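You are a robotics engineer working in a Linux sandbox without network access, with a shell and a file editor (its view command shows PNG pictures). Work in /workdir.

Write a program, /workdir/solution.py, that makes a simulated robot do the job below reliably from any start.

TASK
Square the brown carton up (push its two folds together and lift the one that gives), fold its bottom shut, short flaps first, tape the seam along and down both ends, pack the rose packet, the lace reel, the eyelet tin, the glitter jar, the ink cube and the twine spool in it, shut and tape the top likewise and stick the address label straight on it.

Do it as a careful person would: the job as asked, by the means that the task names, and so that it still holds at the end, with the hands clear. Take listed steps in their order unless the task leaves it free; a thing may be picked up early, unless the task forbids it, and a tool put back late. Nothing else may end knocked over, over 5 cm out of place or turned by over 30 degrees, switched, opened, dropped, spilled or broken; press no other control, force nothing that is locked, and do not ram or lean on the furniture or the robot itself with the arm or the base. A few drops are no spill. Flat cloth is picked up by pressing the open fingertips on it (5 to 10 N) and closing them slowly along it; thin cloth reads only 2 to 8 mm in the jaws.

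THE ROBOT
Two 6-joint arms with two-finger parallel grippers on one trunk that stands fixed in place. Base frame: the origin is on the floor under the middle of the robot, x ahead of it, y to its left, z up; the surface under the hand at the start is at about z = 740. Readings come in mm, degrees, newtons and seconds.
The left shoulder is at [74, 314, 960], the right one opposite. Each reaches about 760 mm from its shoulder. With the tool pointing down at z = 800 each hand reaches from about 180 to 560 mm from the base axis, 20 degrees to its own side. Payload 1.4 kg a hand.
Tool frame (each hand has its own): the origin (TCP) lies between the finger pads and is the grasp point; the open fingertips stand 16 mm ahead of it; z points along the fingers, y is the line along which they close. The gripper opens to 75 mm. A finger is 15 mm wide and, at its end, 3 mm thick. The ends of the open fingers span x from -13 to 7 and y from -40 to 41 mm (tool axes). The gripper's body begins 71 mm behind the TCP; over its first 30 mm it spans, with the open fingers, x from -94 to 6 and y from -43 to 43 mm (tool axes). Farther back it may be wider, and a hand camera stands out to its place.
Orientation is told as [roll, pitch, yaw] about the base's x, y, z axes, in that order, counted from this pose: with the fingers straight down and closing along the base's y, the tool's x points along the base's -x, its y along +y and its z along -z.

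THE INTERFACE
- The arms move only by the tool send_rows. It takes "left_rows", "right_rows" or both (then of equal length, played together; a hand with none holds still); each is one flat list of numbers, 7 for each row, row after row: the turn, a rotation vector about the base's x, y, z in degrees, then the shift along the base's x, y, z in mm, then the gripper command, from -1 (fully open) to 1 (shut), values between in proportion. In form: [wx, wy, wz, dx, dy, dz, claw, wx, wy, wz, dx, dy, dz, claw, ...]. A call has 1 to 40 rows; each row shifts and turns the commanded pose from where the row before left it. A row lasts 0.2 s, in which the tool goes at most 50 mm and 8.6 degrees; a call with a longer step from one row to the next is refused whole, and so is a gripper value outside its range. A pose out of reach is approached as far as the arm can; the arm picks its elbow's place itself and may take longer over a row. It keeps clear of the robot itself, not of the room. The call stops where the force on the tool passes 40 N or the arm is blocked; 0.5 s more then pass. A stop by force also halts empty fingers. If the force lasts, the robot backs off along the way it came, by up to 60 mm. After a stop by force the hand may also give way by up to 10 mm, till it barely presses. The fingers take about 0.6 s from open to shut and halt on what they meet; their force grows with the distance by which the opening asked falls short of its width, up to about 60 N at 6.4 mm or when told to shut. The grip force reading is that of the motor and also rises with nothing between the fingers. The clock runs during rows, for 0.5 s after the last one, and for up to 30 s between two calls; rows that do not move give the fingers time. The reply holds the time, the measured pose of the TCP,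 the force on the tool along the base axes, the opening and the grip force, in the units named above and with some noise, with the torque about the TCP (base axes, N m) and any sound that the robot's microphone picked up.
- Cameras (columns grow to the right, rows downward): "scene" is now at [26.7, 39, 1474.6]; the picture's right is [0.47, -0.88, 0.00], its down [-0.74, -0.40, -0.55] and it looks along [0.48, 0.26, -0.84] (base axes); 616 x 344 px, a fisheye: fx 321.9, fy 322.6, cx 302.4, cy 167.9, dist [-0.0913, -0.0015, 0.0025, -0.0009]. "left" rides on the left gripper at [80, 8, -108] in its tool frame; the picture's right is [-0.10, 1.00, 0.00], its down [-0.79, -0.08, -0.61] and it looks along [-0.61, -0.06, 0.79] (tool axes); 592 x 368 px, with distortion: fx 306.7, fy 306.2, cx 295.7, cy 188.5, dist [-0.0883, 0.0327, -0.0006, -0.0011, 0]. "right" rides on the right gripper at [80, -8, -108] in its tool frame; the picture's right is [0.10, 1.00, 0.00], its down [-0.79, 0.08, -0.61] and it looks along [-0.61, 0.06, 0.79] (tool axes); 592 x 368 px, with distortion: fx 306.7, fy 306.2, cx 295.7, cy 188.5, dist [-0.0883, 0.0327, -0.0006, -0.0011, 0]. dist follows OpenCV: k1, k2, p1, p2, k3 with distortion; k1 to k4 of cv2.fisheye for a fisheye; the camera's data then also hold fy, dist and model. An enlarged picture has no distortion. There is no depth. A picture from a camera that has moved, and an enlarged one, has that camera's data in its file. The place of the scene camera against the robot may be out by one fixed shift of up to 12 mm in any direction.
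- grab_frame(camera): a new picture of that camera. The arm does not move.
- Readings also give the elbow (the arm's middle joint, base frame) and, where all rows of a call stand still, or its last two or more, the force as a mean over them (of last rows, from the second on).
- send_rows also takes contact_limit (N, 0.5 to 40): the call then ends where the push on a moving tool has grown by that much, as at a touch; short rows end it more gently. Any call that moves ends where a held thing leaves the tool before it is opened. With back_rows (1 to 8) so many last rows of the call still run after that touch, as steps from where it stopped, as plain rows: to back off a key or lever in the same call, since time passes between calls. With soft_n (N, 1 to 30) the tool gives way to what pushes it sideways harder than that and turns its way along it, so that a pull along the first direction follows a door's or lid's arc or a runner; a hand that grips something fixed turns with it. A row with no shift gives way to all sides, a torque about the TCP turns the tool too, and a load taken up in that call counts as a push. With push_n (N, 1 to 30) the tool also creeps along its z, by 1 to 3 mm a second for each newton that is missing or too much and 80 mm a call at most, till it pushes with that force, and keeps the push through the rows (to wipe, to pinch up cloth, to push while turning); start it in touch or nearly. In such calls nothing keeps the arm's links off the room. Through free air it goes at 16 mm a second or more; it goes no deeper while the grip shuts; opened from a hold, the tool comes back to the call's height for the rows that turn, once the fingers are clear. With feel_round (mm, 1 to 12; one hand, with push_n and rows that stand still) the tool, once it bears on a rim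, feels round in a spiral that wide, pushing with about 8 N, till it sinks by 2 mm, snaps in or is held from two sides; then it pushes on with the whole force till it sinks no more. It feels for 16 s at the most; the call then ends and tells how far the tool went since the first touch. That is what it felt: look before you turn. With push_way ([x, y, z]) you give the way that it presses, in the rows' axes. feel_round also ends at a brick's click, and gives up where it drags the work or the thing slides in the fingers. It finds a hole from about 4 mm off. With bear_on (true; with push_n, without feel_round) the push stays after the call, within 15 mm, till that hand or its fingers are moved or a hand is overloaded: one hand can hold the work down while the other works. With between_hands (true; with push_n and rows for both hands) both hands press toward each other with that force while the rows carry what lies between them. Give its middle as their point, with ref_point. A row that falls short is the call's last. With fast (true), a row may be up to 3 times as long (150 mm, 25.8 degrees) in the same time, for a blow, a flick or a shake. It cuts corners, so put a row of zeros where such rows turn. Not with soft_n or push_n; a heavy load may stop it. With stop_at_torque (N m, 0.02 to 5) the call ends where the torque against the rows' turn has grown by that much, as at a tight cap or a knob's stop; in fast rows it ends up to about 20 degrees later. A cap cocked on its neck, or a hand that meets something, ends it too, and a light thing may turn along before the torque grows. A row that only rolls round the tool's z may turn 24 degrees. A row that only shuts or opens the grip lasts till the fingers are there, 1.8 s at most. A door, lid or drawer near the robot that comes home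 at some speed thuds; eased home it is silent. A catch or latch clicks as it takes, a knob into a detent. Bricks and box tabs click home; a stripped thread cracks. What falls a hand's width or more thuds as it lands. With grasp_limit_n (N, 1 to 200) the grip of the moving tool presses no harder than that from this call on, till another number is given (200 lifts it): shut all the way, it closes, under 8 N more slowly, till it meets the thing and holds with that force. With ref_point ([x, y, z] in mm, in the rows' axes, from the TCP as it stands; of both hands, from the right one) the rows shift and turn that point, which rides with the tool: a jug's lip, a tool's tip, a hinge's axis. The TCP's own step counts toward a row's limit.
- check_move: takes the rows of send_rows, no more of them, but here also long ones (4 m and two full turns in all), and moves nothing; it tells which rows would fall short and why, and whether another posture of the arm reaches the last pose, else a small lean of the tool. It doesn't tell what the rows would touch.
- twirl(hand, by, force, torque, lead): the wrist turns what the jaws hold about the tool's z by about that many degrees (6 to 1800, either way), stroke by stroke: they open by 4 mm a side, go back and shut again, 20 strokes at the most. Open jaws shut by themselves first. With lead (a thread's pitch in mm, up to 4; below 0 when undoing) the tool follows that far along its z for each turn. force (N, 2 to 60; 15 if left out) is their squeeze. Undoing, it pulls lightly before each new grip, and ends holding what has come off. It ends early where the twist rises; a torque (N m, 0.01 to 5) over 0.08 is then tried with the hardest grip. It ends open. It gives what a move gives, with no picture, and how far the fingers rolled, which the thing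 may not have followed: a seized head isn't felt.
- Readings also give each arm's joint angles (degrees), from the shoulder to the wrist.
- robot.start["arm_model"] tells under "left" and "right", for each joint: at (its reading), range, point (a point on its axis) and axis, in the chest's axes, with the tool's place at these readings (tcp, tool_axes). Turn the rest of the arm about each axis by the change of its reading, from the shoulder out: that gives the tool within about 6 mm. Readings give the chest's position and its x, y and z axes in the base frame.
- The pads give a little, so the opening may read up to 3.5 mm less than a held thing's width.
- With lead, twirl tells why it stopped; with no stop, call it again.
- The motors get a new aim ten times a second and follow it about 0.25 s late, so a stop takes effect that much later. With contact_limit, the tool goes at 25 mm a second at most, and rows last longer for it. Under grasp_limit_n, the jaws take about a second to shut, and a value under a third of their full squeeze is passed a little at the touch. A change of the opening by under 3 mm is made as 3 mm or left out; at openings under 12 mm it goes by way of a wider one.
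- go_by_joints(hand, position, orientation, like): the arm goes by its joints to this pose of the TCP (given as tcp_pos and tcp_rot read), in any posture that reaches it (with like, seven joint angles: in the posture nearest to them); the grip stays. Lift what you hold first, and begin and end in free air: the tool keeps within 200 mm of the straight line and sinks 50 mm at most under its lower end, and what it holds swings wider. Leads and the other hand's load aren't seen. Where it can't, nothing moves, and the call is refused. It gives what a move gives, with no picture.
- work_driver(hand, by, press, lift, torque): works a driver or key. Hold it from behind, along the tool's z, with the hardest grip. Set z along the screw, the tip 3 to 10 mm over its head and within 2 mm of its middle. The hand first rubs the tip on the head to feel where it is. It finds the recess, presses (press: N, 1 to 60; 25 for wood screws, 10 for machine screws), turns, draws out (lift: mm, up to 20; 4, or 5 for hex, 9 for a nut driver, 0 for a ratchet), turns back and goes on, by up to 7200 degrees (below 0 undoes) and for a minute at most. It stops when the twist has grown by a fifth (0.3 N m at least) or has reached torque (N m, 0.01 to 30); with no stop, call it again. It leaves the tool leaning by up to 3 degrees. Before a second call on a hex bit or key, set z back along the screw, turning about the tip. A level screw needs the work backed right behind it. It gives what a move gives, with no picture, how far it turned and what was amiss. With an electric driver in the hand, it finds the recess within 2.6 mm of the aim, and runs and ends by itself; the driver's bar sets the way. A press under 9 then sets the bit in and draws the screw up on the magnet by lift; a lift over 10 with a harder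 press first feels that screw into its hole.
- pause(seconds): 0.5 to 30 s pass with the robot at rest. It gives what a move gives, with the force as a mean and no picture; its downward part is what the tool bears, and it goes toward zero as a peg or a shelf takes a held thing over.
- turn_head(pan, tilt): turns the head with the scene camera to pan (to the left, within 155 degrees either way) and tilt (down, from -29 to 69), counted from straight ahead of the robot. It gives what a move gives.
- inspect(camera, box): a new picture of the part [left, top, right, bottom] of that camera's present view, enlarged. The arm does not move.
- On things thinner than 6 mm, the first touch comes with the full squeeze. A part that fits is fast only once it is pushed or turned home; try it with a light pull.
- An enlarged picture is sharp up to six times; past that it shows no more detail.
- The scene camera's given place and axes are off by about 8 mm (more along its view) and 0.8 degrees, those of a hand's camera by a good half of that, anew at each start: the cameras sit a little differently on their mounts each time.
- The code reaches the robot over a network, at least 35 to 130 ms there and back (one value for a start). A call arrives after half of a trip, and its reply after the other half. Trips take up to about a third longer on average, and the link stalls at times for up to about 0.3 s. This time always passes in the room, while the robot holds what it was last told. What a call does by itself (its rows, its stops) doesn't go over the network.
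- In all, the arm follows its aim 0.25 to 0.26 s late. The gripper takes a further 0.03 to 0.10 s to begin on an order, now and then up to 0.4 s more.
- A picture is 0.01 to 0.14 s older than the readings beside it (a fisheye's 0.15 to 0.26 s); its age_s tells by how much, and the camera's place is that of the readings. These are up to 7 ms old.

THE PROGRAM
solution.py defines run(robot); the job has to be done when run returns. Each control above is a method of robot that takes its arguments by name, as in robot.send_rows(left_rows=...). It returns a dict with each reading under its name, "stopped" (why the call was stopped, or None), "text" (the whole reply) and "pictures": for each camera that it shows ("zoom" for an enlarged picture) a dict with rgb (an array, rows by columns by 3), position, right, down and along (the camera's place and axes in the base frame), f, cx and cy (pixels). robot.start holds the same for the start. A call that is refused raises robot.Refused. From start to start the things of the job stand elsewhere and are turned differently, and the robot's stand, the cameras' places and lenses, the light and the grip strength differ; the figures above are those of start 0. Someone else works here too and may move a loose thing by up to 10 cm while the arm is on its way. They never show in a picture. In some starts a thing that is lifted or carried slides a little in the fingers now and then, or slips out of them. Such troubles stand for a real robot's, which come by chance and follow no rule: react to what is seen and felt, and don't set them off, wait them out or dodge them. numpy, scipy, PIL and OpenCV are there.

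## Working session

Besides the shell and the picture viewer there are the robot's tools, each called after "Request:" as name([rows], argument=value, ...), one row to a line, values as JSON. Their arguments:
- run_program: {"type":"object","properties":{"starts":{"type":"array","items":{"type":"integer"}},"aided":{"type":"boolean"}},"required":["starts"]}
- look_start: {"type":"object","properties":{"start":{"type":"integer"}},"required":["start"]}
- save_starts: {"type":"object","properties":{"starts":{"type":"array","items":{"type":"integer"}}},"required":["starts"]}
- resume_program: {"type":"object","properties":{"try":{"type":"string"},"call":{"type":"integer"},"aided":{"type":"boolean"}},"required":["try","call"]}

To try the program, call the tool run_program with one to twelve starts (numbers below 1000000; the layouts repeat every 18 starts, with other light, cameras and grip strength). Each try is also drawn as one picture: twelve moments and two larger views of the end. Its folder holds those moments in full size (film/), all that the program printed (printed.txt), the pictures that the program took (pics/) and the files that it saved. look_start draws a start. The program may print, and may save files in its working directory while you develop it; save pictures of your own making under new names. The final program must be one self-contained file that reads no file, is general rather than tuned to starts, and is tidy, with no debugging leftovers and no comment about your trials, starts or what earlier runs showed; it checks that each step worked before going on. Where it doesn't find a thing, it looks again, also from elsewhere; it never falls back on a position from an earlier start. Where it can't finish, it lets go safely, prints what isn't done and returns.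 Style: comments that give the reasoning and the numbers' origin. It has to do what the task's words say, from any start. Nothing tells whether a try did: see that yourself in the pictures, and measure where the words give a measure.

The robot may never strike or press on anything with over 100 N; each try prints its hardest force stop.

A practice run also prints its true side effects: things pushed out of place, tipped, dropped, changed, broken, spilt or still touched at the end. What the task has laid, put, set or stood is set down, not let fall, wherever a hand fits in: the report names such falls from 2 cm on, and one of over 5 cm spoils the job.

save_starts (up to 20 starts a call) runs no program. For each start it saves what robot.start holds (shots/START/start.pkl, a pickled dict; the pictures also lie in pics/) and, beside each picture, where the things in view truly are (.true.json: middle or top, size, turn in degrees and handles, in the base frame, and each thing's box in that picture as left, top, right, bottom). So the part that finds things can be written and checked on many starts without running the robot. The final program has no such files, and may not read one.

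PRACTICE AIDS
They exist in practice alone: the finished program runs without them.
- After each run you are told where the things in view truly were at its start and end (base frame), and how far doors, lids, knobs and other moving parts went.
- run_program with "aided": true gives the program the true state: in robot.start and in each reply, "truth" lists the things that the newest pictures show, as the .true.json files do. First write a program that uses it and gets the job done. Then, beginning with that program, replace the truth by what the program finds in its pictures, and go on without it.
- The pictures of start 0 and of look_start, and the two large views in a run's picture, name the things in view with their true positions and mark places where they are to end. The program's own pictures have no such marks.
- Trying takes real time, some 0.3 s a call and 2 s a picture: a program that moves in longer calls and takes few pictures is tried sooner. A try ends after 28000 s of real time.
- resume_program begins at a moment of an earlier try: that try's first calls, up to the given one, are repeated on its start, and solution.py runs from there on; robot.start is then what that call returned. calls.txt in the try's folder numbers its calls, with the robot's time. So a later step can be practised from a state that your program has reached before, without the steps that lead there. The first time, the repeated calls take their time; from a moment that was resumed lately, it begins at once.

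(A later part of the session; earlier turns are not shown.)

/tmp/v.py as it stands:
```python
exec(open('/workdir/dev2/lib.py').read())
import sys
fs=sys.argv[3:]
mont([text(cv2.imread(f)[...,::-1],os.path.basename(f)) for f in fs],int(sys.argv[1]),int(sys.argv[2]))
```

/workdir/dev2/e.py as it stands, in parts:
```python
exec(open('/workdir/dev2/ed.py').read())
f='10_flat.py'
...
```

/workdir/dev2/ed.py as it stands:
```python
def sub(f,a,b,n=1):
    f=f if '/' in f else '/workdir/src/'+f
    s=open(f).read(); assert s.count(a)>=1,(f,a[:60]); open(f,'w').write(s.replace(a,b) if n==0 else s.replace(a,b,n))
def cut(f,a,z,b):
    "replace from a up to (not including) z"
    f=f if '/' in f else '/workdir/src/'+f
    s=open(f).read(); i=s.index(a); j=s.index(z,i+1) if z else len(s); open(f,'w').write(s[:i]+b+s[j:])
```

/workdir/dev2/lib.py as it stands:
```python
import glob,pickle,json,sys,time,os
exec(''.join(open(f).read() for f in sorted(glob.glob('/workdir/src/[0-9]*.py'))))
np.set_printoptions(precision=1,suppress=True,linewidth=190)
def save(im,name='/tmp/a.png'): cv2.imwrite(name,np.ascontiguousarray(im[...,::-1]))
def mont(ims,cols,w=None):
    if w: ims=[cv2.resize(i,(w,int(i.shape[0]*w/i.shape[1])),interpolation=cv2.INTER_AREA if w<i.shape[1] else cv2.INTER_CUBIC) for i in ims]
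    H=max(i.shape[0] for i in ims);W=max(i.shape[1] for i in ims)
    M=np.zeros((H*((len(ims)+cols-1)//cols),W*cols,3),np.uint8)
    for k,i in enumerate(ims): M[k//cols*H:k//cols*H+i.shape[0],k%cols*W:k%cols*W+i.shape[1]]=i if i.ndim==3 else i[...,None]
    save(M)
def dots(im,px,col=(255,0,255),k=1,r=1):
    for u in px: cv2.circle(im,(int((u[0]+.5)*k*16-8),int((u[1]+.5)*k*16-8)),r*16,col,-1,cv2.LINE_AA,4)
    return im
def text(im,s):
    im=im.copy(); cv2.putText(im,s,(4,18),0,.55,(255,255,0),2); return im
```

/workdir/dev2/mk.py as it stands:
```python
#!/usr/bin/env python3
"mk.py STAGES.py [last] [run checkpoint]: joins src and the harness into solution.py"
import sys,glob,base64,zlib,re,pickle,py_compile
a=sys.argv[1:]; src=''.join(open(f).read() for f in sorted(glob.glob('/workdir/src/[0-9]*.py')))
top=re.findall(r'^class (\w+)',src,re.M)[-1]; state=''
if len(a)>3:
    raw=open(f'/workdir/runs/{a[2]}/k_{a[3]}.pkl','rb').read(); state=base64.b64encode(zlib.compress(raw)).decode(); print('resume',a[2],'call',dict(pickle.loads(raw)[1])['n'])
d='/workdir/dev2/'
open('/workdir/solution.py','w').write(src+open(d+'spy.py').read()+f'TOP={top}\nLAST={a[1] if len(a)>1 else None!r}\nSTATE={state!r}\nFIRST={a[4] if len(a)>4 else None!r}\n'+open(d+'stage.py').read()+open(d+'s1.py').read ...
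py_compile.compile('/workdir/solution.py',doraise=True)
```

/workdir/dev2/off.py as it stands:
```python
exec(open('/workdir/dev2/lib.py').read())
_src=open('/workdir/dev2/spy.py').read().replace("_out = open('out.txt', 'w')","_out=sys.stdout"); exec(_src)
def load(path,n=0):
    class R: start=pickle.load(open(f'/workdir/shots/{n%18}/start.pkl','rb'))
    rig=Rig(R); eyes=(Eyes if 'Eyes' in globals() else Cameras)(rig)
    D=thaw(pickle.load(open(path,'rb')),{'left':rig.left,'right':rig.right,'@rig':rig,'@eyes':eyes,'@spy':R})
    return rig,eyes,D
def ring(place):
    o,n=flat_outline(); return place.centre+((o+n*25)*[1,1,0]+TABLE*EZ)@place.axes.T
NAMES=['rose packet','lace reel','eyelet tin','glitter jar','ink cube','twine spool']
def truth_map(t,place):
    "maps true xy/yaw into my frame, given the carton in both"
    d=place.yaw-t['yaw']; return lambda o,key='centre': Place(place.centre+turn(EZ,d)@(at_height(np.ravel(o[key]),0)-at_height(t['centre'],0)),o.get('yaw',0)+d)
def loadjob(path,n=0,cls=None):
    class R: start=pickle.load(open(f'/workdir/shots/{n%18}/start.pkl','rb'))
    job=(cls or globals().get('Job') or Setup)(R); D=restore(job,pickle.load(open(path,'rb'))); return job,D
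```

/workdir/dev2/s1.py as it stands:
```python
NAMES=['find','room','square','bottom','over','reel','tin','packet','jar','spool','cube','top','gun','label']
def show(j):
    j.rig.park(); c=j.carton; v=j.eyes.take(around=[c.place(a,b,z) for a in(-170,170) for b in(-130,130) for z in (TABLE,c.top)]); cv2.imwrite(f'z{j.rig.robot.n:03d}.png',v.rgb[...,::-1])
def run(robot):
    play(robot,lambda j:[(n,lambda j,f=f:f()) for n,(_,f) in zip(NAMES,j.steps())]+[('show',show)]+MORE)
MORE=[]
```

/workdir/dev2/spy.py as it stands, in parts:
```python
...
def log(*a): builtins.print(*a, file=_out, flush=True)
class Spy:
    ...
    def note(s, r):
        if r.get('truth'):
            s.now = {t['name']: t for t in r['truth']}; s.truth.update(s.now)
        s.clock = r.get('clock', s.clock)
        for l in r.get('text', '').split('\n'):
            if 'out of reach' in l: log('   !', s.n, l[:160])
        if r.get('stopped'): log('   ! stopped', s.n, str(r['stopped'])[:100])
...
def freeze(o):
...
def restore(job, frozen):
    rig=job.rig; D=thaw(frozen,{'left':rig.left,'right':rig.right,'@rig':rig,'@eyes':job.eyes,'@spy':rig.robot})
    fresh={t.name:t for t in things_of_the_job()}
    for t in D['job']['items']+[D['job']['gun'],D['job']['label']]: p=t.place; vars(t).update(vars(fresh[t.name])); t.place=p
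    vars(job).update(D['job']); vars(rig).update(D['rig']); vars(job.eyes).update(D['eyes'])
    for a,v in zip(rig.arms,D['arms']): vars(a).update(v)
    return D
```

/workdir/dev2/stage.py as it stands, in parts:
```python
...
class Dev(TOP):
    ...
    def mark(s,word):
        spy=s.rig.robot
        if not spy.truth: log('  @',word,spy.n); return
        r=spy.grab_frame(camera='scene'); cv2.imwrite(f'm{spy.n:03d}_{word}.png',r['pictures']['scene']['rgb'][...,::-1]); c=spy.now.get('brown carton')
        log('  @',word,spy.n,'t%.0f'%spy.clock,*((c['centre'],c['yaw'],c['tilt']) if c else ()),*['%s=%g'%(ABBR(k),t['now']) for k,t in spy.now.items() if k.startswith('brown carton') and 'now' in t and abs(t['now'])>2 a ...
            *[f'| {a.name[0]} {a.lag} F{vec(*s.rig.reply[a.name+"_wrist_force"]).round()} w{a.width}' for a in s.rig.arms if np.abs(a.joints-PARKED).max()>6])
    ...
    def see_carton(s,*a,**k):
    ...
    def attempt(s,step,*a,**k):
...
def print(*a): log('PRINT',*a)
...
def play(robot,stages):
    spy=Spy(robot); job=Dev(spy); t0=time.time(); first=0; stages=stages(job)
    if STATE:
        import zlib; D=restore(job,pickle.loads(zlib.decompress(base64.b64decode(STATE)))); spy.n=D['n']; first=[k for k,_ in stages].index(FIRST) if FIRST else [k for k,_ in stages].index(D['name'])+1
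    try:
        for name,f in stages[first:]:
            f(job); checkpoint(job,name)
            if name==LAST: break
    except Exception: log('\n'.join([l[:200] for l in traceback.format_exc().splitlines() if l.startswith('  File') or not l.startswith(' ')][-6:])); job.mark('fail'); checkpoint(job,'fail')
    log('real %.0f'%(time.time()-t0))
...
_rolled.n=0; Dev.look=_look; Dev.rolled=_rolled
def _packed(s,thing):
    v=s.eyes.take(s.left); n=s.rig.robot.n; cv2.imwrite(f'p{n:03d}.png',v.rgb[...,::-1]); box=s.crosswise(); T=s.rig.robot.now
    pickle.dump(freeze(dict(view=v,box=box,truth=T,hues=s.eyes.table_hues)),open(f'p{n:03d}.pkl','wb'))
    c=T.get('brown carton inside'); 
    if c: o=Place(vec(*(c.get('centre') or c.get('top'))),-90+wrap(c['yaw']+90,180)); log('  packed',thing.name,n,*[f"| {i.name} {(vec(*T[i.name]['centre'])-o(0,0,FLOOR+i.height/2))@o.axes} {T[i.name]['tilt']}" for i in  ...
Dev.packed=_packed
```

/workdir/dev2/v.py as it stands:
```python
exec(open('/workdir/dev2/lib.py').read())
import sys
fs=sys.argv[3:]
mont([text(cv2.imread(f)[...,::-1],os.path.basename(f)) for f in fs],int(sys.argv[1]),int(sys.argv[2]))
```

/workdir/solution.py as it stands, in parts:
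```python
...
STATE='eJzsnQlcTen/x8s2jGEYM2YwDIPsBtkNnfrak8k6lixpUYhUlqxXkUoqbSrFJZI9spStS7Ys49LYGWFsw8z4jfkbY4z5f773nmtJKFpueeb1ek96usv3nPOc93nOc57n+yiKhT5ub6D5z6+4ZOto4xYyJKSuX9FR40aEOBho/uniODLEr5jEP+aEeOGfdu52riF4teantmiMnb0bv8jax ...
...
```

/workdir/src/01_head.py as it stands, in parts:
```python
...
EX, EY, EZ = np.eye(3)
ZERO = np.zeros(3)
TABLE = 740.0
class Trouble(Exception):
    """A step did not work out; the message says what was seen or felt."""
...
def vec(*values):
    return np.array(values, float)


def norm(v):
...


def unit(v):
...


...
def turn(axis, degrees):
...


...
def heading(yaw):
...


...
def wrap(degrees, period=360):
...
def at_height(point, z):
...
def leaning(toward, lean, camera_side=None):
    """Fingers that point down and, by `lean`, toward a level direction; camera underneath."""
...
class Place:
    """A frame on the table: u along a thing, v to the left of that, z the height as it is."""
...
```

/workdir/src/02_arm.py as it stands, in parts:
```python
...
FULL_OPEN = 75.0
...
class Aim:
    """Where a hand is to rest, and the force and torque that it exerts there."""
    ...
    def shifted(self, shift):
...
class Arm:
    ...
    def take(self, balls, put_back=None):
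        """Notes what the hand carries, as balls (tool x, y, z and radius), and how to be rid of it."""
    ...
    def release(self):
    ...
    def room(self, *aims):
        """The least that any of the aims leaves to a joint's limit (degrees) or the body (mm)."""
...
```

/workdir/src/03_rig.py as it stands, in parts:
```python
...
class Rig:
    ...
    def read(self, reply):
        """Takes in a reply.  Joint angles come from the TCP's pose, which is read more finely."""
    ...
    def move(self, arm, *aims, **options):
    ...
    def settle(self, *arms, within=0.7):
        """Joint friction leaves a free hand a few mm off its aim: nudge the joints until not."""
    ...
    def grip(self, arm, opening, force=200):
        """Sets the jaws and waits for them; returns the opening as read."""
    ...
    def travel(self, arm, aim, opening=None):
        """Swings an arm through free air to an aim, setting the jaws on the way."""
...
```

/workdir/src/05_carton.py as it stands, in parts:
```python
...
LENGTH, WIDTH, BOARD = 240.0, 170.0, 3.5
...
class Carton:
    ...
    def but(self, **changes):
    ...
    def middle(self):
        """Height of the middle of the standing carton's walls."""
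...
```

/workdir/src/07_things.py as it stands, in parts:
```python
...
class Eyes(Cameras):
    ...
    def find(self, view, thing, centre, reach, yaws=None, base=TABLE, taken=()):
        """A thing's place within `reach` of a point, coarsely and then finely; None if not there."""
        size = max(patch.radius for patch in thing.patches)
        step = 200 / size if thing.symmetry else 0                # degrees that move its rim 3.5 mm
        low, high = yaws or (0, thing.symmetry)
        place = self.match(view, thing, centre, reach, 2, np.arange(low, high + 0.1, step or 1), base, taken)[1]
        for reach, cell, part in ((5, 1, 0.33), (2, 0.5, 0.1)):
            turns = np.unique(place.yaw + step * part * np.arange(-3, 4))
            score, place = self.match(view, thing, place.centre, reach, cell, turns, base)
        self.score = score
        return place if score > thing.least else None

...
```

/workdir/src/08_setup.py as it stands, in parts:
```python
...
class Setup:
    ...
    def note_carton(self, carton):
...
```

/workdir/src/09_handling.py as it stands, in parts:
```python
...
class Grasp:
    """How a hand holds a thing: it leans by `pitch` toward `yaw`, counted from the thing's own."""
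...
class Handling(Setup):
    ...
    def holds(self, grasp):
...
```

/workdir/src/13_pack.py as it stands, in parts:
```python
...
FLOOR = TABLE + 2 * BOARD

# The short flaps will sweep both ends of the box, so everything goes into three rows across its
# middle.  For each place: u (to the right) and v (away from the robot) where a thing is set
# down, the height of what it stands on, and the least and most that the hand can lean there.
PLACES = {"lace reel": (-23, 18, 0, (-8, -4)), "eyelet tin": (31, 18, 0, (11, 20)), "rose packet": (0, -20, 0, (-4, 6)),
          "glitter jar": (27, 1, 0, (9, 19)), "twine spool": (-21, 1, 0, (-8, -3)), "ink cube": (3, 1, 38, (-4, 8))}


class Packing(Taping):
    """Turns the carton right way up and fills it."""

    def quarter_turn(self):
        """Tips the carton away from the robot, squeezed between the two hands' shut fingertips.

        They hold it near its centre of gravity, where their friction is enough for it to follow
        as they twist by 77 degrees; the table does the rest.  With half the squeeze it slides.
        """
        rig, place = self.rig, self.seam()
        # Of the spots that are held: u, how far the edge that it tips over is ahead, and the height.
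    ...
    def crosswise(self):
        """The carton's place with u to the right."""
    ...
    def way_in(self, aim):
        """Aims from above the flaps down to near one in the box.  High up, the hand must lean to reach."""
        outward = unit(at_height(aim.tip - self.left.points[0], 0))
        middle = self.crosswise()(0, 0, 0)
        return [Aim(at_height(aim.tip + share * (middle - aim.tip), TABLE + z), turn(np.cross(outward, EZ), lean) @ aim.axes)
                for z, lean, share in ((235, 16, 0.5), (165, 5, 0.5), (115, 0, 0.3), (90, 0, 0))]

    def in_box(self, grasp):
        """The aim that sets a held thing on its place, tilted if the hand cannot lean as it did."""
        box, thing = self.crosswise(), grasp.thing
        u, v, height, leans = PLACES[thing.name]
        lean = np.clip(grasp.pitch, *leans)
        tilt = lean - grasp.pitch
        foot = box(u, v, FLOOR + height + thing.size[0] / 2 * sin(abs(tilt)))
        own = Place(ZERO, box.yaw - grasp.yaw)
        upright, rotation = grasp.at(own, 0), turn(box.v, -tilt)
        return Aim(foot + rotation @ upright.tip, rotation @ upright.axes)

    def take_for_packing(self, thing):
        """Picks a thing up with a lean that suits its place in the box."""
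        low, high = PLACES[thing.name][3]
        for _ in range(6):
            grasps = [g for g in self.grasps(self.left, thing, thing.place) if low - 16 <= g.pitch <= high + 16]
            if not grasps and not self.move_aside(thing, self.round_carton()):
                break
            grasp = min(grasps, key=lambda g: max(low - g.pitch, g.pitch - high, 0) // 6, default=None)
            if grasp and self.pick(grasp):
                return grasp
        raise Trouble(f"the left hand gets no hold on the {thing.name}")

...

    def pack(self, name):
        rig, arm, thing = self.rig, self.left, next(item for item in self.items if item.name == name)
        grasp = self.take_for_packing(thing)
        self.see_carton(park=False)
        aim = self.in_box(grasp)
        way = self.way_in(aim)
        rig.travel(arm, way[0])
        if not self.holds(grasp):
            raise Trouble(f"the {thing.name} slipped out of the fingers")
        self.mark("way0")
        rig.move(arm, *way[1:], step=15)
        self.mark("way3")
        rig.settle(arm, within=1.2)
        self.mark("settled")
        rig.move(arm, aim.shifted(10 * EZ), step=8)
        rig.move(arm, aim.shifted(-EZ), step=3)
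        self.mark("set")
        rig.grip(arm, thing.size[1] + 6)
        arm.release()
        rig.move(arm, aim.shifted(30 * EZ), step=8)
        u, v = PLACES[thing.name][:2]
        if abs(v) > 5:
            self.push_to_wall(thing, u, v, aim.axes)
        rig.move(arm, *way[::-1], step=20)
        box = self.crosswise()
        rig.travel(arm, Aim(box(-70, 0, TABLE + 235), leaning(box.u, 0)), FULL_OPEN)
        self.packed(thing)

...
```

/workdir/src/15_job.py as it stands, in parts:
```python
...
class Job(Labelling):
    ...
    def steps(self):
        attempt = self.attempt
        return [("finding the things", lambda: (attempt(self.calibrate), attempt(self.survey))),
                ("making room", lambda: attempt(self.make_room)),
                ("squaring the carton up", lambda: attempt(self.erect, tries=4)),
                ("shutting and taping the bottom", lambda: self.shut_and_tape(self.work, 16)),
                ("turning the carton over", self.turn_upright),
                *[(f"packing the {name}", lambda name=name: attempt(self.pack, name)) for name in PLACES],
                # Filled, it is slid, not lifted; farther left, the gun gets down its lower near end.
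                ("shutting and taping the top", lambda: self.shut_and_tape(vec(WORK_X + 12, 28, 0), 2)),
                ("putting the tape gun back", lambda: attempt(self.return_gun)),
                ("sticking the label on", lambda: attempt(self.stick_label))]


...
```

```bash
cd /workdir/dev2; python3 - <<'E'
exec(open('/workdir/dev2/ed.py').read())
cut('13_pack.py','# The short flaps will sweep','\n\nclass Packing','''# The short flaps will sweep both ends of the box, so everything goes into three rows across its
# middle.  For each place: u (to the right) and v (away from the robot) where a thing is set
# down, the height of what it stands on, and the least and most that the hand can lean there
# with its camera and its wrist's motor between the flaps.
PLACES = {"lace reel": (-21, 8, 0, (-1, 1)), "eyelet tin": (33, 8, 0, (16, 24)), "rose packet": (4, -12, 0, (6, 12)),
          "glitter jar": (25, -1, 0, (11, 20)), "twine spool": (-22, -1, 0, (-4, -1)), "ink cube": (2, -1, 38, (0, 12))}
''')
cut('13_pack.py','    def in_box(self, grasp):','    def take_for_packing','''    def box_axes(self, v, lean):
        """Toward the far wall the hand also leans that way, which lifts the wrist's motor off the flap."""
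        u = self.crosswise().u
        return turn(u, max(v, 0) / 2.5) @ leaning(u, lean)

    def in_box(self, grasp):
        """The aim that sets a held thing on its place, tilted if the hand cannot lean as it did."""
        box, thing = self.crosswise(), grasp.thing
        u, v, height, leans = PLACES[thing.name]
        upright = grasp.at(Place(ZERO, box.yaw - grasp.yaw), 0)
        rotation = self.box_axes(v, np.clip(grasp.pitch, *leans)) @ upright.axes.T
        foot = box(u, v, FLOOR + height + thing.size[0] / 2 * norm(rotation[:2, 2]))
        return Aim(foot + rotation @ upright.tip, rotation @ upright.axes)

''')
cut('13_pack.py','    def pack(self, name):',None,'''    def set_in_box(self, thing):
        rig, arm = self.rig, self.left
        grasp = self.take_for_packing(thing)
        self.see_carton(park=False)
        aim = self.in_box(grasp)
        way = self.way_in(aim)
        rig.travel(arm, way[0])
        if not self.holds(grasp):
            raise Trouble(f"the {thing.name} slipped out of the fingers")
        self.mark("way0")
        rig.move(arm, *way[1:], step=15)
        rig.settle(arm, within=1.2)
        rig.move(arm, aim.shifted(10 * EZ), step=8)
        rig.move(arm, aim.shifted(-EZ), step=3)
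        self.mark("set")
        rig.grip(arm, thing.size[1] + 6)
        arm.release()
        self.note(thing, None)
        rig.move(arm, aim.shifted(30 * EZ), step=8)
        return way

    def push_to_wall(self, thing, u, v):
        """The hand is too wide to set a thing down by a wall, so the shut fingers push it there."""
        box, (_, side, _, leans) = self.crosswise(), PLACES[thing.name]
        side, aims = np.sign(side), []
        # The fingers' backs slope; they meet its upper edge 7 mm from their middle.
        for at in (v - side * (thing.size[1] / 2 + 7 + 6), side * (WIDTH / 2 - thing.size[1] - 7)):
            axes = self.box_axes(at, np.mean(leans))
            aims.append(Aim(box(u, at, FLOOR + thing.height - 11) + 3 * axes[:, 0], axes))
        way = self.way_in(aims[0])
        if self.left.aim.tip[2] > TABLE + 100:
            self.rig.travel(self.left, way[0], 0)
            self.rig.move(self.left, *way[1:], step=15)
        self.rig.grip(self.left, 0)
        self.rig.move(self.left, aims[0].shifted(28 * EZ), aims[0], step=8)
        self.rig.move(self.left, aims[1], step=4)
        self.rig.settle(self.left, within=1.5)
        self.mark("pushed")
        clear = aims[1].shifted(20 * EZ - 5 * side * box.v)
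        self.rig.move(self.left, clear)
        return self.way_in(clear)

    def see_in_box(self, thing):
        """A thing's u and v in the box, or None.  The near flap hides it from the scene camera."""
        box = self.crosswise()
        self.rig.travel(self.left, Aim(box(-30, 20, TABLE + 240), turn(box.u, 20) @ leaning(heading(box.yaw + 15), 0)), FULL_OPEN)
        view = self.eyes.take(self.left)
        found = self.eyes.find(view, thing, box.centre, 75, base=FLOOR + PLACES[thing.name][2])
        self.packed(thing, view, found)
        self.see_carton()
        return found and tuple((found.centre - self.carton.place.centre) @ self.crosswise().axes)[:2]

    def pack(self, thing):
        u, v = PLACES[thing.name][:2]
        by_wall = np.sign(v) * (abs(v) > 5)
        if thing.place:
            way = self.set_in_box(thing)
            if by_wall:
                way = self.push_to_wall(thing, u, v)
            self.rig.move(self.left, *way[::-1], step=20)
        for _ in range(2):
            seen = self.see_in_box(thing)
            if not seen or not by_wall or by_wall * seen[1] > (WIDTH - thing.size[1]) / 2 - 6:
                return
            self.rig.move(self.left, *self.push_to_wall(thing, *seen)[::-1], step=20)

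    def packed(self, *a):
        pass
''')
sub('15_job.py','lambda name=name: attempt(self.pack, name)) for name in PLACES]','functools.partial(attempt, self.pack, item))\n                  for name in PLACES for item in self.items if item.name == name]')
cut('/workdir/dev2/stage.py','def _packed','Dev.packed','''def _packed(s,thing,v,found):
    n=s.rig.robot.n; cv2.imwrite(f'p{n:03d}.png',v.rgb[...,::-1]); box=s.crosswise(); T=s.rig.robot.now
    pickle.dump(freeze(dict(view=v,box=box,truth=T,hues=s.eyes.table_hues,name=thing.name)),open(f'p{n:03d}.pkl','wb'))
    c=T.get('brown carton inside'); log('  found',thing.name,n,found and (found.centre-box.centre)@box.axes,'score %.2f'%s.eyes.score)
    if c: o=Place(vec(*(c.get('centre') or c.get('top'))),-90+wrap(c['yaw']+90,180)); log('  truly',*[f"| {i.name[-4:]} {(vec(*T[i.name]['centre'])-o(0,0,FLOOR+i.height/2))@o.axes} {T[i.name]['tilt']}" for i in s.items if i.name in T and norm((T[i.name]['centre']-o.centre)[:2])<130])
''')
sub('/workdir/dev2/stage.py',"spy=Spy(robot); job=Dev(spy); t0=time.time(); first=0; stages=stages(job)\n    if STATE:\n        import zlib; D=restore(job,pickle.loads(zlib.decompress(base64.b64decode(STATE)))); spy.n=D['n']; first=",
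 "spy=Spy(robot); job=Dev(spy); t0=time.time(); first=0\n    if STATE: import zlib; D=restore(job,pickle.loads(zlib.decompress(base64.b64decode(STATE)))); spy.n=D['n']\n    stages=stages(job)\n    if STATE:\n        first=")
E
cat > w4.py <<'E'
exec(open('/workdir/dev2/w2.py').read().split("if __name__")[0])
job,D=loadjob('/workdir/runs/085_start3/k_over.pkl',3); rig=job.rig; L=job.left
for c in ((347,-30),(365,20)):
  job.note_carton(job.carton.but(place=Place(vec(*c,0),-90))); box=job.crosswise()
  for name,(u,v,h,leans) in PLACES.items():
    t=[i for i in job.items if i.name==name][0]
    for p in leans:
        a=job.in_box(Grasp(L,t,0,p)); print(name,p,{k:round(x) for k,x in clear(box,a,t.size[1]+6).items()},[round(min(clear(box,w,t.size[1]).values())) for w in job.way_in(a)])
    if abs(v)>5:
        side=np.sign(v)
        for at in (v - side * (t.size[1] / 2 + 7 + 6), side * (WIDTH / 2 - t.size[1] - 7)):
            axes = job.box_axes(at, np.mean(leans)); a=Aim(box(u, at, FLOOR + t.height - 11) + 3 * axes[:, 0], axes)
            print('   push',at,{k:round(x) for k,x in clear(box,a,0).items()},[round(min(clear(box,w,0).values())) for w in job.way_in(a)],round(min(clear(box,a.shifted(28*EZ),0).values())))
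  print(L.room(Aim(box(-30, 20, TABLE + 240), turn(box.u, 20) @ leaning(heading(box.yaw + 15), 0))))
E
python3 w4.py
```

```text
lace reel -1 {'cam': 2, 'rail': 39, 'base': 26, 'mot': 50, 'j5': 3, 'reach': 79} [43, 38, 31, 16]
lace reel 1 {'cam': -2, 'rail': 39, 'base': 26, 'mot': 50, 'j5': 4, 'reach': 84} [49, 43, 31, 12]
   push -32.0 {'cam': 0, 'rail': 10, 'base': 28, 'mot': 20, 'j5': 4, 'reach': 82} [41, 37, 20, 10] 0
   push 24.0 {'cam': 0, 'rail': 31, 'base': 47, 'mot': 47, 'j5': 8, 'reach': 92} [59, 54, 39, 13] 0
eyelet tin 16 {'cam': 26, 'rail': 18, 'base': 20, 'mot': 44, 'j5': 15, 'reach': 97} [83, 41, 23, 18]
eyelet tin 24 {'cam': 14, 'rail': 32, 'base': 27, 'mot': 50, 'j5': 24, 'reach': 123} [82, 33, 5, 14]
   push -31.0 {'cam': 17, 'rail': 11, 'base': 28, 'mot': 21, 'j5': 29, 'reach': 123} [89, 42, 12, 11] 11
   push 26.0 {'cam': 17, 'rail': 28, 'base': 28, 'mot': 48, 'j5': 32, 'reach': 121} [90, 42, 12, 17] 17
rose packet 6 {'cam': 13, 'rail': 30, 'base': 19, 'mot': 40, 'j5': 6, 'reach': 85} [53, 41, 26, 17]
rose packet 12 {'cam': 3, 'rail': 30, 'base': 19, 'mot': 40, 'j5': 23, 'reach': 102} [68, 40, 20, 4]
   push 27.0 {'cam': 7, 'rail': 30, 'base': 42, 'mot': 47, 'j5': 27, 'reach': 104} [83, 53, 26, 9] 7
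   push -26.0 {'cam': 7, 'rail': 16, 'base': 34, 'mot': 26, 'j5': 20, 'reach': 95} [62, 54, 24, 9] 7
glitter jar 11 {'cam': 26, 'rail': 19, 'base': 22, 'mot': 42, 'j5': 14, 'reach': 80} [64, 46, 29, 19]
glitter jar 20 {'cam': 12, 'rail': 33, 'base': 33, 'mot': 51, 'j5': 28, 'reach': 111} [87, 42, 9, 12]
twine spool -4 {'cam': 7, 'rail': 41, 'base': 33, 'mot': 51, 'j5': -5, 'reach': 62} [29, 23, 28, 22]
twine spool -1 {'cam': 1, 'rail': 41, 'base': 33, 'mot': 51, 'j5': 5, 'reach': 70} [37, 32, 36, 15]
ink cube 0 {'cam': 23, 'rail': 27, 'base': 31, 'mot': 44, 'j5': 15, 'reach': 57} [37, 31, 27, 27]
ink cube 12 {'cam': 1, 'rail': 41, 'base': 31, 'mot': 51, 'j5': 40, 'reach': 90} [68, 44, 19, 2]
13.459873853071315
lace reel -1 {'cam': 2, 'rail': 39, 'base': 26, 'mot': 50, 'j5': -2, 'reach': 89} [50, 43, 31, 16]
lace reel 1 {'cam': -2, 'rail': 39, 'base': 26, 'mot': 50, 'j5': 1, 'reach': 93} [54, 42, 31, 12]
   push -32.0 {'cam': 0, 'rail': 10, 'base': 28, 'mot': 20, 'j5': 9, 'reach': 90} [47, 45, 20, 10] 0
   push 24.0 {'cam': 0, 'rail': 31, 'base': 47, 'mot': 47, 'j5': 6, 'reach': 102} [66, 55, 39, 13] 0
eyelet tin 16 {'cam': 26, 'rail': 18, 'base': 20, 'mot': 44, 'j5': 14, 'reach': 117} [84, 41, 23, 18]
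eyelet tin 24 {'cam': 14, 'rail': 32, 'base': 27, 'mot': 50, 'j5': 19, 'reach': 136} [83, 34, 5, 14]
   push -31.0 {'cam': 17, 'rail': 11, 'base': 28, 'mot': 21, 'j5': 32, 'reach': 127} [87, 43, 12, 11] 11
   push 26.0 {'cam': 17, 'rail': 28, 'base': 28, 'mot': 48, 'j5': 28, 'reach': 140} [92, 43, 12, 17] 17
rose packet 6 {'cam': 13, 'rail': 30, 'base': 19, 'mot': 40, 'j5': 9, 'reach': 93} [57, 41, 26, 17]
rose packet 12 {'cam': 3, 'rail': 30, 'base': 19, 'mot': 40, 'j5': 18, 'reach': 107} [69, 39, 20, 4]
   push 27.0 {'cam': 7, 'rail': 30, 'base': 42, 'mot': 47, 'j5': 24, 'reach': 117} [87, 53, 26, 9] 7
   push -26.0 {'cam': 7, 'rail': 16, 'base': 34, 'mot': 26, 'j5': 23, 'reach': 102} [64, 53, 24, 9] 7
glitter jar 11 {'cam': 26, 'rail': 19, 'base': 22, 'mot': 42, 'j5': 15, 'reach': 96} [66, 46, 29, 19]
glitter jar 20 {'cam': 12, 'rail': 33, 'base': 33, 'mot': 51, 'j5': 23, 'reach': 118} [85, 43, 9, 12]
twine spool -4 {'cam': 7, 'rail': 41, 'base': 33, 'mot': 51, 'j5': -2, 'reach': 73} [37, 34, 36, 22]
twine spool -1 {'cam': 1, 'rail': 41, 'base': 33, 'mot': 51, 'j5': 2, 'reach': 80} [43, 40, 36, 15]
ink cube 0 {'cam': 23, 'rail': 27, 'base': 31, 'mot': 44, 'j5': 16, 'reach': 68} [44, 40, 27, 27]
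ink cube 12 {'cam': 1, 'rail': 41, 'base': 31, 'mot': 51, 'j5': 36, 'reach': 95} [69, 44, 19, 2]
19.288951823616202
```

```bash
cd /workdir/dev2; python3 - <<'E'
exec(open('/workdir/dev2/ed.py').read())
cut('13_pack.py','PLACES = {','\n\nclass Packing','''PLACES = {"lace reel": (-21, 6, 0, (0, 1)), "eyelet tin": (34, 6, 0, (16, 23)), "rose packet": (4, -12, 0, (7, 11)),
          "twine spool": (-22, -1, 0, (-1, 0)), "glitter jar": (25, -1, 0, (12, 20)), "ink cube": (2, -1, 38, (0, 10))}
''')
sub('13_pack.py','turn(u, max(v, 0) / 2.5)','turn(u, np.clip(v / 2 + 2, 0, 10))')
sub('13_pack.py','''        outward = unit(at_height(aim.tip - self.left.points[0], 0))
        middle = self.crosswise()(0, 0, 0)
        return [Aim(at_height(aim.tip + share * (middle - aim.tip), TABLE + z), turn(np.cross(outward, EZ), lean) @ aim.axes)
                for z, lean, share in ((235, 16, 0.5), (165, 5, 0.5), (115, 0, 0.3), (90, 0, 0))]
''','''        outward, box = unit(at_height(aim.tip - self.left.points[0], 0)), self.crosswise()
        near = aim.shifted(30 * EZ + 8 * box.u)                 # so the camera cannot land on the left flap
        return [Aim(at_height(near.tip + share * (box.centre - near.tip), TABLE + z), turn(np.cross(outward, EZ), lean) @ aim.axes)
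                for z, lean, share in ((235, 16, 0.5), (165, 5, 0.3), (115, 0, 0))] + [near]
''')
sub('13_pack.py','''        rig.move(arm, *way[1:], step=15)
        rig.settle(arm, within=1.2)
        rig.move(arm, aim.shifted(10 * EZ), step=8)
        rig.move(arm, aim.shifted(-EZ), step=3)
''','''        rig.move(arm, *way[1:3], step=15)
        rig.settle(arm, within=1.2)
        rig.move(arm, way[3], aim.shifted(12 * EZ), step=8)
        rig.move(arm, aim.shifted(-EZ), step=3)
''')
sub('13_pack.py','        rig.move(arm, aim.shifted(30 * EZ), step=8)\n        return way','        rig.move(arm, aim.shifted(22 * EZ), way[3], step=8)\n        return way')
sub('13_pack.py','self.rig.move(self.left, *way[1:], step=15)\n        self.rig.grip(self.left, 0)\n        self.rig.move(self.left, aims[0].shifted(28 * EZ), aims[0], step=8)','self.rig.move(self.left, *way[1:3], step=15)\n        self.rig.grip(self.left, 0)\n        self.rig.move(self.left, way[3], aims[0].shifted(16 * EZ), aims[0], step=8)')
sub('13_pack.py','clear = aims[1].shifted(20 * EZ - 5 * side * box.v)','clear = aims[1].shifted(6 * EZ - 5 * side * box.v)')
sub('/workdir/dev2/s1.py',"'jar','spool'","'spool','jar'")
E
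./mk.py s1.py cube 085_start3 over
```

```text
resume 085_start3 call 382
```

Request:
resume_program(try="085_start3", call=382, aided=true)

```text
start 3: the program ran to its end; ended at 1129 s after 194 calls; force stops 0; side effects: none; picture: runs/086_start3/film.png
truly, at the start (base frame, mm): brown carton middle [482.0, -10.0, 742.0], turned -78.0 degrees; rose packet middle [644.0, 306.0, 757.0], turned -168.0 degrees; brown carton inside top [438.0, -19.0, 828.0], turned -78.0 degrees; lace reel middle [320.0, 154.0, 753.0], turned 75.0 degrees; eyelet tin middle [519.0, 340.0, 753.0], turned 3.0 degrees; glitter jar middle [536.0, 244.0, 759.0], turned 102.0 degrees; ink cube middle [324.0, 275.0, 752.0], turned -83.0 degrees; twine spool middle [406.0, 250.0, 759.0], turned -80.0 degrees; address label middle [724.0, -234.0, 815.0], turned -86.0 degrees; brown carton front bottom flap middle [390.0, -30.0, 742.0], turned to 0.0 degrees (shut 90.0, open 0.0); brown carton left bottom flap middle [386.0, 6.0, 749.0], turned to 0.0 degrees (shut 90.0, open 0.0); brown carton back bottom flap middle [426.0, -196.0, 752.0], turned to 0.0 degrees (shut 90.0, open 0.0); brown carton left wall middle [474.0, 24.0, 749.0], turned to 2.0 degrees (shut 90.0, open 0.0); second stapler arm middle [466.0, 435.0, 781.0], turned to -0.0 degrees (shut 0.0, open 9.0); brown carton back wall middle [517.0, -176.0, 752.0], turned to 178.0 degrees (shut 90.0, open 0.0); stapler middle [465.0, 435.0, 756.0], turned -5.0 degrees
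truly, at the end (base frame, mm): brown carton middle [264.0, -27.0, 792.0], turned 87.0 degrees; rose packet middle [291.0, -35.0, 763.0], turned 87.0 degrees; lace reel middle [408.0, -21.0, 758.0], turned -103.0 degrees; eyelet tin middle [402.0, -74.0, 760.0], turned -99.0 degrees; glitter jar middle [346.0, -55.0, 766.0], turned 18.0 degrees; ink cube middle [348.0, -36.0, 797.0], turned 179.0 degrees; twine spool middle [350.0, -7.0, 765.0], turned -161.0 degrees; address label middle [724.0, -234.0, 815.0], turned -86.0 degrees; second stapler arm middle [466.0, 435.0, 781.0], turned to -0.0 degrees (shut 0.0, open 9.0); red tape gun middle [350.0, -344.0, 769.0], turned 62.0 degrees; parcel tape roll middle [485.0, -640.0, 764.0], turned -90.0 degrees; stapler middle [465.0, 435.0, 756.0], turned -5.0 degrees
truly, parts that move: brown carton front bottom flap turns from 90 (shut) to 0 (open) degrees: 0 at the start, 0 to 90.3 on the way, 90.2 at the end; brown carton left bottom flap turns from 90 (shut) to 0 (open) degrees: 0 at the start, 0 to 96 on the way, 89.9 at the end; brown carton back bottom flap turns from 90 (shut) to 0 (open) degrees: 0 at the start, 0 to 90.4 on the way, 90.2 at the end; brown carton left wall turns from 90 (shut) to 0 (open) degrees: 2 at the start, 2 to 87.8 on the way, 87.8 at the end; second stapler arm turns from 0 (shut) to 9 (open) degrees: -0 at the start, -0 to -0 on the way, -0 at the end; brown carton back wall turns from 90 (shut) to 0 (open) degrees: 178 at the start, 92.2 to 178 on the way, 92.2 at the end; brown carton left top flap turns from 90 (shut) to 0 (open) degrees: 1.1 at the start, 1.1 to 1.1 on the way, 1.1 at the end; brown carton right top flap turns from 90 (shut) to 0 (open) degrees: 1.2 at the start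, -1.5 to 1.2 on the way, -1.4 at the end
```

```bash
cd /workdir; dev2/lg 086_start3 260 | grep -v "@ way0"; cd runs/086_start3; python3 ../../dev2/v.py 3 440 p*.png
```

```text
  pick lace reel left 0 True 53.3 score 0.83 389
  see 391 [347.6 -29.5] -90.2 corner 92.4 [1.8 1.5] [-0.9  1.8]  score 1.00 off 0 0
  @ set 399 t824 [269.0, -34.0, 792.0] 88.0 90 bbf=90.3 fbf=90.2 rbf=90.4 lbf=92.2 rw=87.8 | l [-1.3 -0.   1.1] F[-1.  1.  2.] w53.3
  found lace reel 411 [-16.7  52.5   0. ] score 0.74
  truly | reel [-13.8  51.5  -1. ] 4
  see 413 [347.4 -24.8] -90.9 corner 92.4 [-0.8  1.3] [-1.4  1.8]  score 1.00 off 5 1
 ok pack 414 t849
== reel call 414 t849
  pick eyelet tin left 15 True 51.1 score 0.72 421
  see 422 [348.  -24.8] -90.9 corner 92.4 [-0.8  1.5] [-1.5  2. ]  score 1.00 off 1 0
  @ set 430 t877 [269.0, -31.0, 792.0] 88.0 90 lbf=90 fbf=90.2 bbf=90.3 lw=87.8 rbf=90 | l [-1.9  0.6  2. ] F[ 0. -2.  5.] w51.1
  found eyelet tin 441 [42.2 49.6  0. ] score 0.89
  truly | reel [-13.8  52.5  -1. ] 4 |  tin [39.3 50.4  0. ] 0
  see 443 [347.8 -24.9] -90.9 corner 92.4 [-0.9  1.5] [-1.5  2. ]  score 1.00 off 0 0
  found eyelet tin 455 [42.2 51.1  0. ] score 0.88
  truly | reel [-13.8  52.5  -1. ] 4 |  tin [39.2 52.4  0. ] 0
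  see 457 [347.9 -24.9] -90.9 corner 92.4 [-0.9  1.6] [-1.5  2. ]  score 1.00 off 0 0
 ok pack 467 t949
== tin call 467 t949
  pick rose packet left 25 True 51.1 score 0.69 476
  see 477 [347.9 -24.9] -90.9 corner 92.4 [-0.9  1.5] [-1.5  1.9]  score 1.00 off 0 0
  @ set 485 t978 [269.0, -31.0, 792.0] 88.0 90 fbf=90.2 bbf=90.3 lbf=89.9 rbf=90 lw=87.8 rw=87.8 | l [-0.3  0.2  2.5] F[ 2. -2.  5.] w51.1
  found rose packet 499 [  6.9 -58.9   0. ] score 0.59
  truly | cket [  5.  -56.9  -1. ] 3 | reel [-14.8  52.5  -2. ] 4 |  tin [39.2 52.4  0. ] 0
  see 501 [347.2 -24.8] -90.9 corner 92.4 [-0.9  1.5] [-1.5  1.9]  score 1.00 off 1 0
 ok pack 502 t1005
== packet call 502 t1005
  pick twine spool left 0 True 45.1 score 0.88 509
  see 510 [347.3 -24.7] -90.9 corner 92.4 [-0.9  1.5] [-1.5  1.9]  score 1.00 off 0 0
  @ set 518 t1032 [269.0, -30.0, 792.0] 88.0 90 fbf=90.2 bbf=90.2 rbf=90 rw=87.8 lbf=90 | l [-0.6 -0.6  1.6] F[-1. -1.  2.] w45.1
  found twine spool 523 [-15.9  -4.3   0. ] score 0.67
  truly | cket [  6.1 -58.8  -1. ] 3 | reel [-14.   56.3  -2. ] 4 |  tin [39.3 53.1  0. ] 0 | pool [-17.9  -1.9  -1. ] 5
  see 525 [344.8 -22.7] -91.4 corner 92.4 [-0.9  1.6] [-1.5  1.9]  score 1.00 off 3 0
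 ok pack 526 t1046
== spool call 526 t1046
  pick glitter jar left 10 True 44.4 score 0.75 534
  see 535 [344.7 -22.8] -91.4 corner 92.4 [-0.9  1.5] [-1.6  1.8]  score 1.00 off 0 0
  @ set 543 t1074 [266.0, -28.0, 792.0] 87.0 90 fbf=90.2 lbf=89.9 bbf=90.2 lw=87.8 rbf=89.9 | l [-2.   0.1  2.3] F[ 0. -1.  2.] w44.4
  found glitter jar 548 None score 0.45
  truly | cket [  6.1 -58.8  -1. ] 3 | reel [-14.   57.3  -2. ] 4 |  tin [39.2 54.1  0. ] 0 |  jar [23.2 -2.8 -0.5] 6 | pool [-25.   -1.3  -1. ] 6
  see 550 [342.  -22.9] -91.4 corner 92.3 [-0.9  1.5] [-1.6  1.8]  score 0.99 off 3 0
 ok pack 551 t1088
== jar call 551 t1088
  pick ink cube left 0 True 50.0 score 0.50 559
  see 560 [342.3 -22.8] -91.4 corner 92.3 [-0.9  1.6] [-1.5  1.9]  score 0.99 off 0 0
  @ set 568 t1115 [264.0, -27.0, 792.0] 87.0 90 fbf=90.2 bbf=90.2 lbf=89.9 rbf=89.9 lw=87.8 | l [-0.9 -0.   3. ] F[ 0. -1.  3.] w50.0
  found ink cube 573 [ 4.6 -2.4  0. ] score 0.35
  truly | cket [  6.1 -58.8  -1. ] 3 | reel [-14.   57.3  -2. ] 4 |  tin [39.2 54.1  0. ] 0 | cube [ 4.1 -1.8 38. ] 3 |  jar [23.2 -2.8 -0.5] 7 | pool [-25.   -1.3  -1. ] 6
  see 575 [342.2 -22.9] -91.4 corner 92.3 [-0.9  1.6] [-1.6  1.9]  score 1.00 off 0 0
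 ok pack 576 t1129
== cube call 576 t1129
real 385
```

View /tmp/a.png

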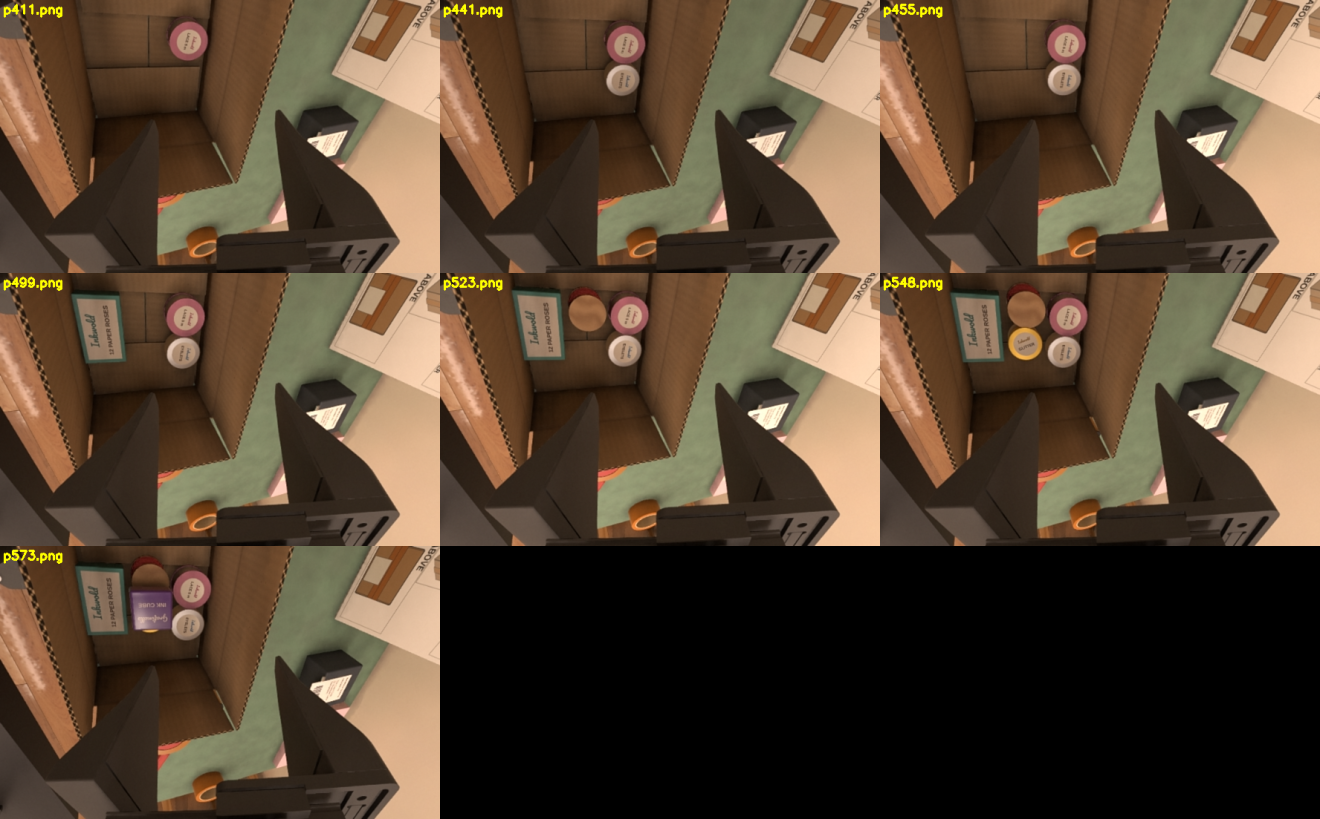

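```bash
cd /workdir/dev2; python3 - <<'E'
exec(open('/workdir/dev2/ed.py').read())
cut('13_pack.py','PLACES = {','\n\nclass Packing','''PLACES = {"eyelet tin": (31, 6, 0, (15, 22)), "lace reel": (-16, 6, 0, (0, 1)), "rose packet": (4, -12, 0, (6, 10)),
          "twine spool": (-17, -1, 0, (-1, 0)), "glitter jar": (25, -1, 0, (12, 18)), "ink cube": (1, -1, 38, (0, 9))}
''')
sub('13_pack.py','with its camera and its wrist\'s motor between the flaps.','with its camera and its wrist\'s motor between the flaps.  The hand gets no farther left; the tin\n# deflects the reel that way as it goes to the wall, and the jar nudges the spool.')
sub('13_pack.py','30 * EZ + 8 * box.u','30 * EZ + 11 * box.u')
sub('13_pack.py','''they meet its upper edge 7 mm from their middle.
        for at in (v - side * (thing.size[1] / 2 + 7 + 6), side * (WIDTH / 2 - thing.size[1] - 7)):''','''they meet its upper edge 3 to 7 mm from their middle.
        for at in (v - side * (thing.size[1] / 2 + 7 + 6), side * (WIDTH / 2 - thing.size[1] - 3)):''')
sub('07_things.py','return place if score > thing.least else None','return place if score > thing.least * (0.8 if view.arm else 1) else None')
sub('/workdir/dev2/s1.py',"'reel','tin'","'tin','reel'")
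E
./mk.py s1.py show 086_start3 cube
```

```text
resume 086_start3 call 576
```

Request:
resume_program(try="086_start3", call=576, aided=true)

```text
start 3: the program ran to its end; ended at 1510 s after 183 calls; force stops 0; side effects: none; picture: runs/087_start3/film.png
truly, at the start (base frame, mm): brown carton middle [482.0, -10.0, 742.0], turned -78.0 degrees; rose packet middle [644.0, 306.0, 757.0], turned -168.0 degrees; brown carton inside top [438.0, -19.0, 828.0], turned -78.0 degrees; lace reel middle [320.0, 154.0, 753.0], turned 75.0 degrees; eyelet tin middle [519.0, 340.0, 753.0], turned 3.0 degrees; glitter jar middle [536.0, 244.0, 759.0], turned 102.0 degrees; ink cube middle [324.0, 275.0, 752.0], turned -83.0 degrees; twine spool middle [406.0, 250.0, 759.0], turned -80.0 degrees; address label middle [724.0, -234.0, 815.0], turned -86.0 degrees; brown carton front bottom flap middle [390.0, -30.0, 742.0], turned to 0.0 degrees (shut 90.0, open 0.0); brown carton left bottom flap middle [386.0, 6.0, 749.0], turned to 0.0 degrees (shut 90.0, open 0.0); brown carton back bottom flap middle [426.0, -196.0, 752.0], turned to 0.0 degrees (shut 90.0, open 0.0); brown carton left wall middle [474.0, 24.0, 749.0], turned to 2.0 degrees (shut 90.0, open 0.0); second stapler arm middle [466.0, 435.0, 781.0], turned to -0.0 degrees (shut 0.0, open 9.0); brown carton back wall middle [517.0, -176.0, 752.0], turned to 178.0 degrees (shut 90.0, open 0.0); stapler middle [465.0, 435.0, 756.0], turned -5.0 degrees
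truly, at the end (base frame, mm): brown carton middle [284.0, 131.0, 793.0], turned 166.0 degrees; rose packet middle [297.0, 156.0, 763.0], turned 166.0 degrees; lace reel middle [308.0, 273.0, 756.0], turned -21.0 degrees; eyelet tin middle [362.0, 259.0, 760.0], turned -18.0 degrees; ink cube middle [305.0, 206.0, 796.0], turned -103.0 degrees; address label middle [724.0, -234.0, 815.0], turned -86.0 degrees; brown carton back top flap middle [317.0, 274.0, 877.0], turned to 38.3 degrees (shut 90.0, open 0.0); brown carton right top flap middle [228.0, 236.0, 835.0], turned to 95.4 degrees (shut 90.0, open 0.0); brown carton back wall middle [323.0, 300.0, 792.0], turned to 91.3 degrees (shut 90.0, open 0.0); brown carton right wall middle [186.0, 246.0, 792.0], turned to 88.7 degrees (shut 90.0, open 0.0); second stapler arm middle [466.0, 435.0, 781.0], turned to -0.0 degrees (shut 0.0, open 9.0); red tape gun middle [352.0, -345.0, 769.0], turned 62.0 degrees; parcel tape roll middle [485.0, -640.0, 764.0], turned -90.0 degrees; stapler middle [465.0, 435.0, 756.0], turned -5.0 degrees; brown carton right bottom flap middle [228.0, 236.0, 746.0], turned to 89.7 degrees (shut 90.0, open 0.0); brown carton back bottom flap middle [313.0, 258.0, 742.0], turned to 90.0 degrees (shut 90.0, open 0.0)
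truly, parts that move: brown carton front bottom flap turns from 90 (shut) to 0 (open) degrees: 0 at the start, 0 to 90.1 on the way, 90 at the end; brown carton left bottom flap turns from 90 (shut) to 0 (open) degrees: 0 at the start, 0 to 92.2 on the way, 89.7 at the end; brown carton back bottom flap turns from 90 (shut) to 0 (open) degrees: 0 at the start, 0 to 90.3 on the way, 90 at the end; brown carton left wall turns from 90 (shut) to 0 (open) degrees: 2 at the start, 2 to 88.7 on the way, 88.7 at the end; second stapler arm turns from 0 (shut) to 9 (open) degrees: -0 at the start, -0 to -0 on the way, -0 at the end; brown carton back wall turns from 90 (shut) to 0 (open) degrees: 178 at the start, 91.3 to 178 on the way, 91.3 at the end; brown carton right top flap turns from 90 (shut) to 0 (open) degrees: 1.2 at the start, -1.5 to 156.9 on the way, 95.4 at the end; brown carton right wall turns from 90 (shut) to 0 (open) degrees: 87.8 at the start, 87.8 to 88.7 on the way, 88.7 at the end
```

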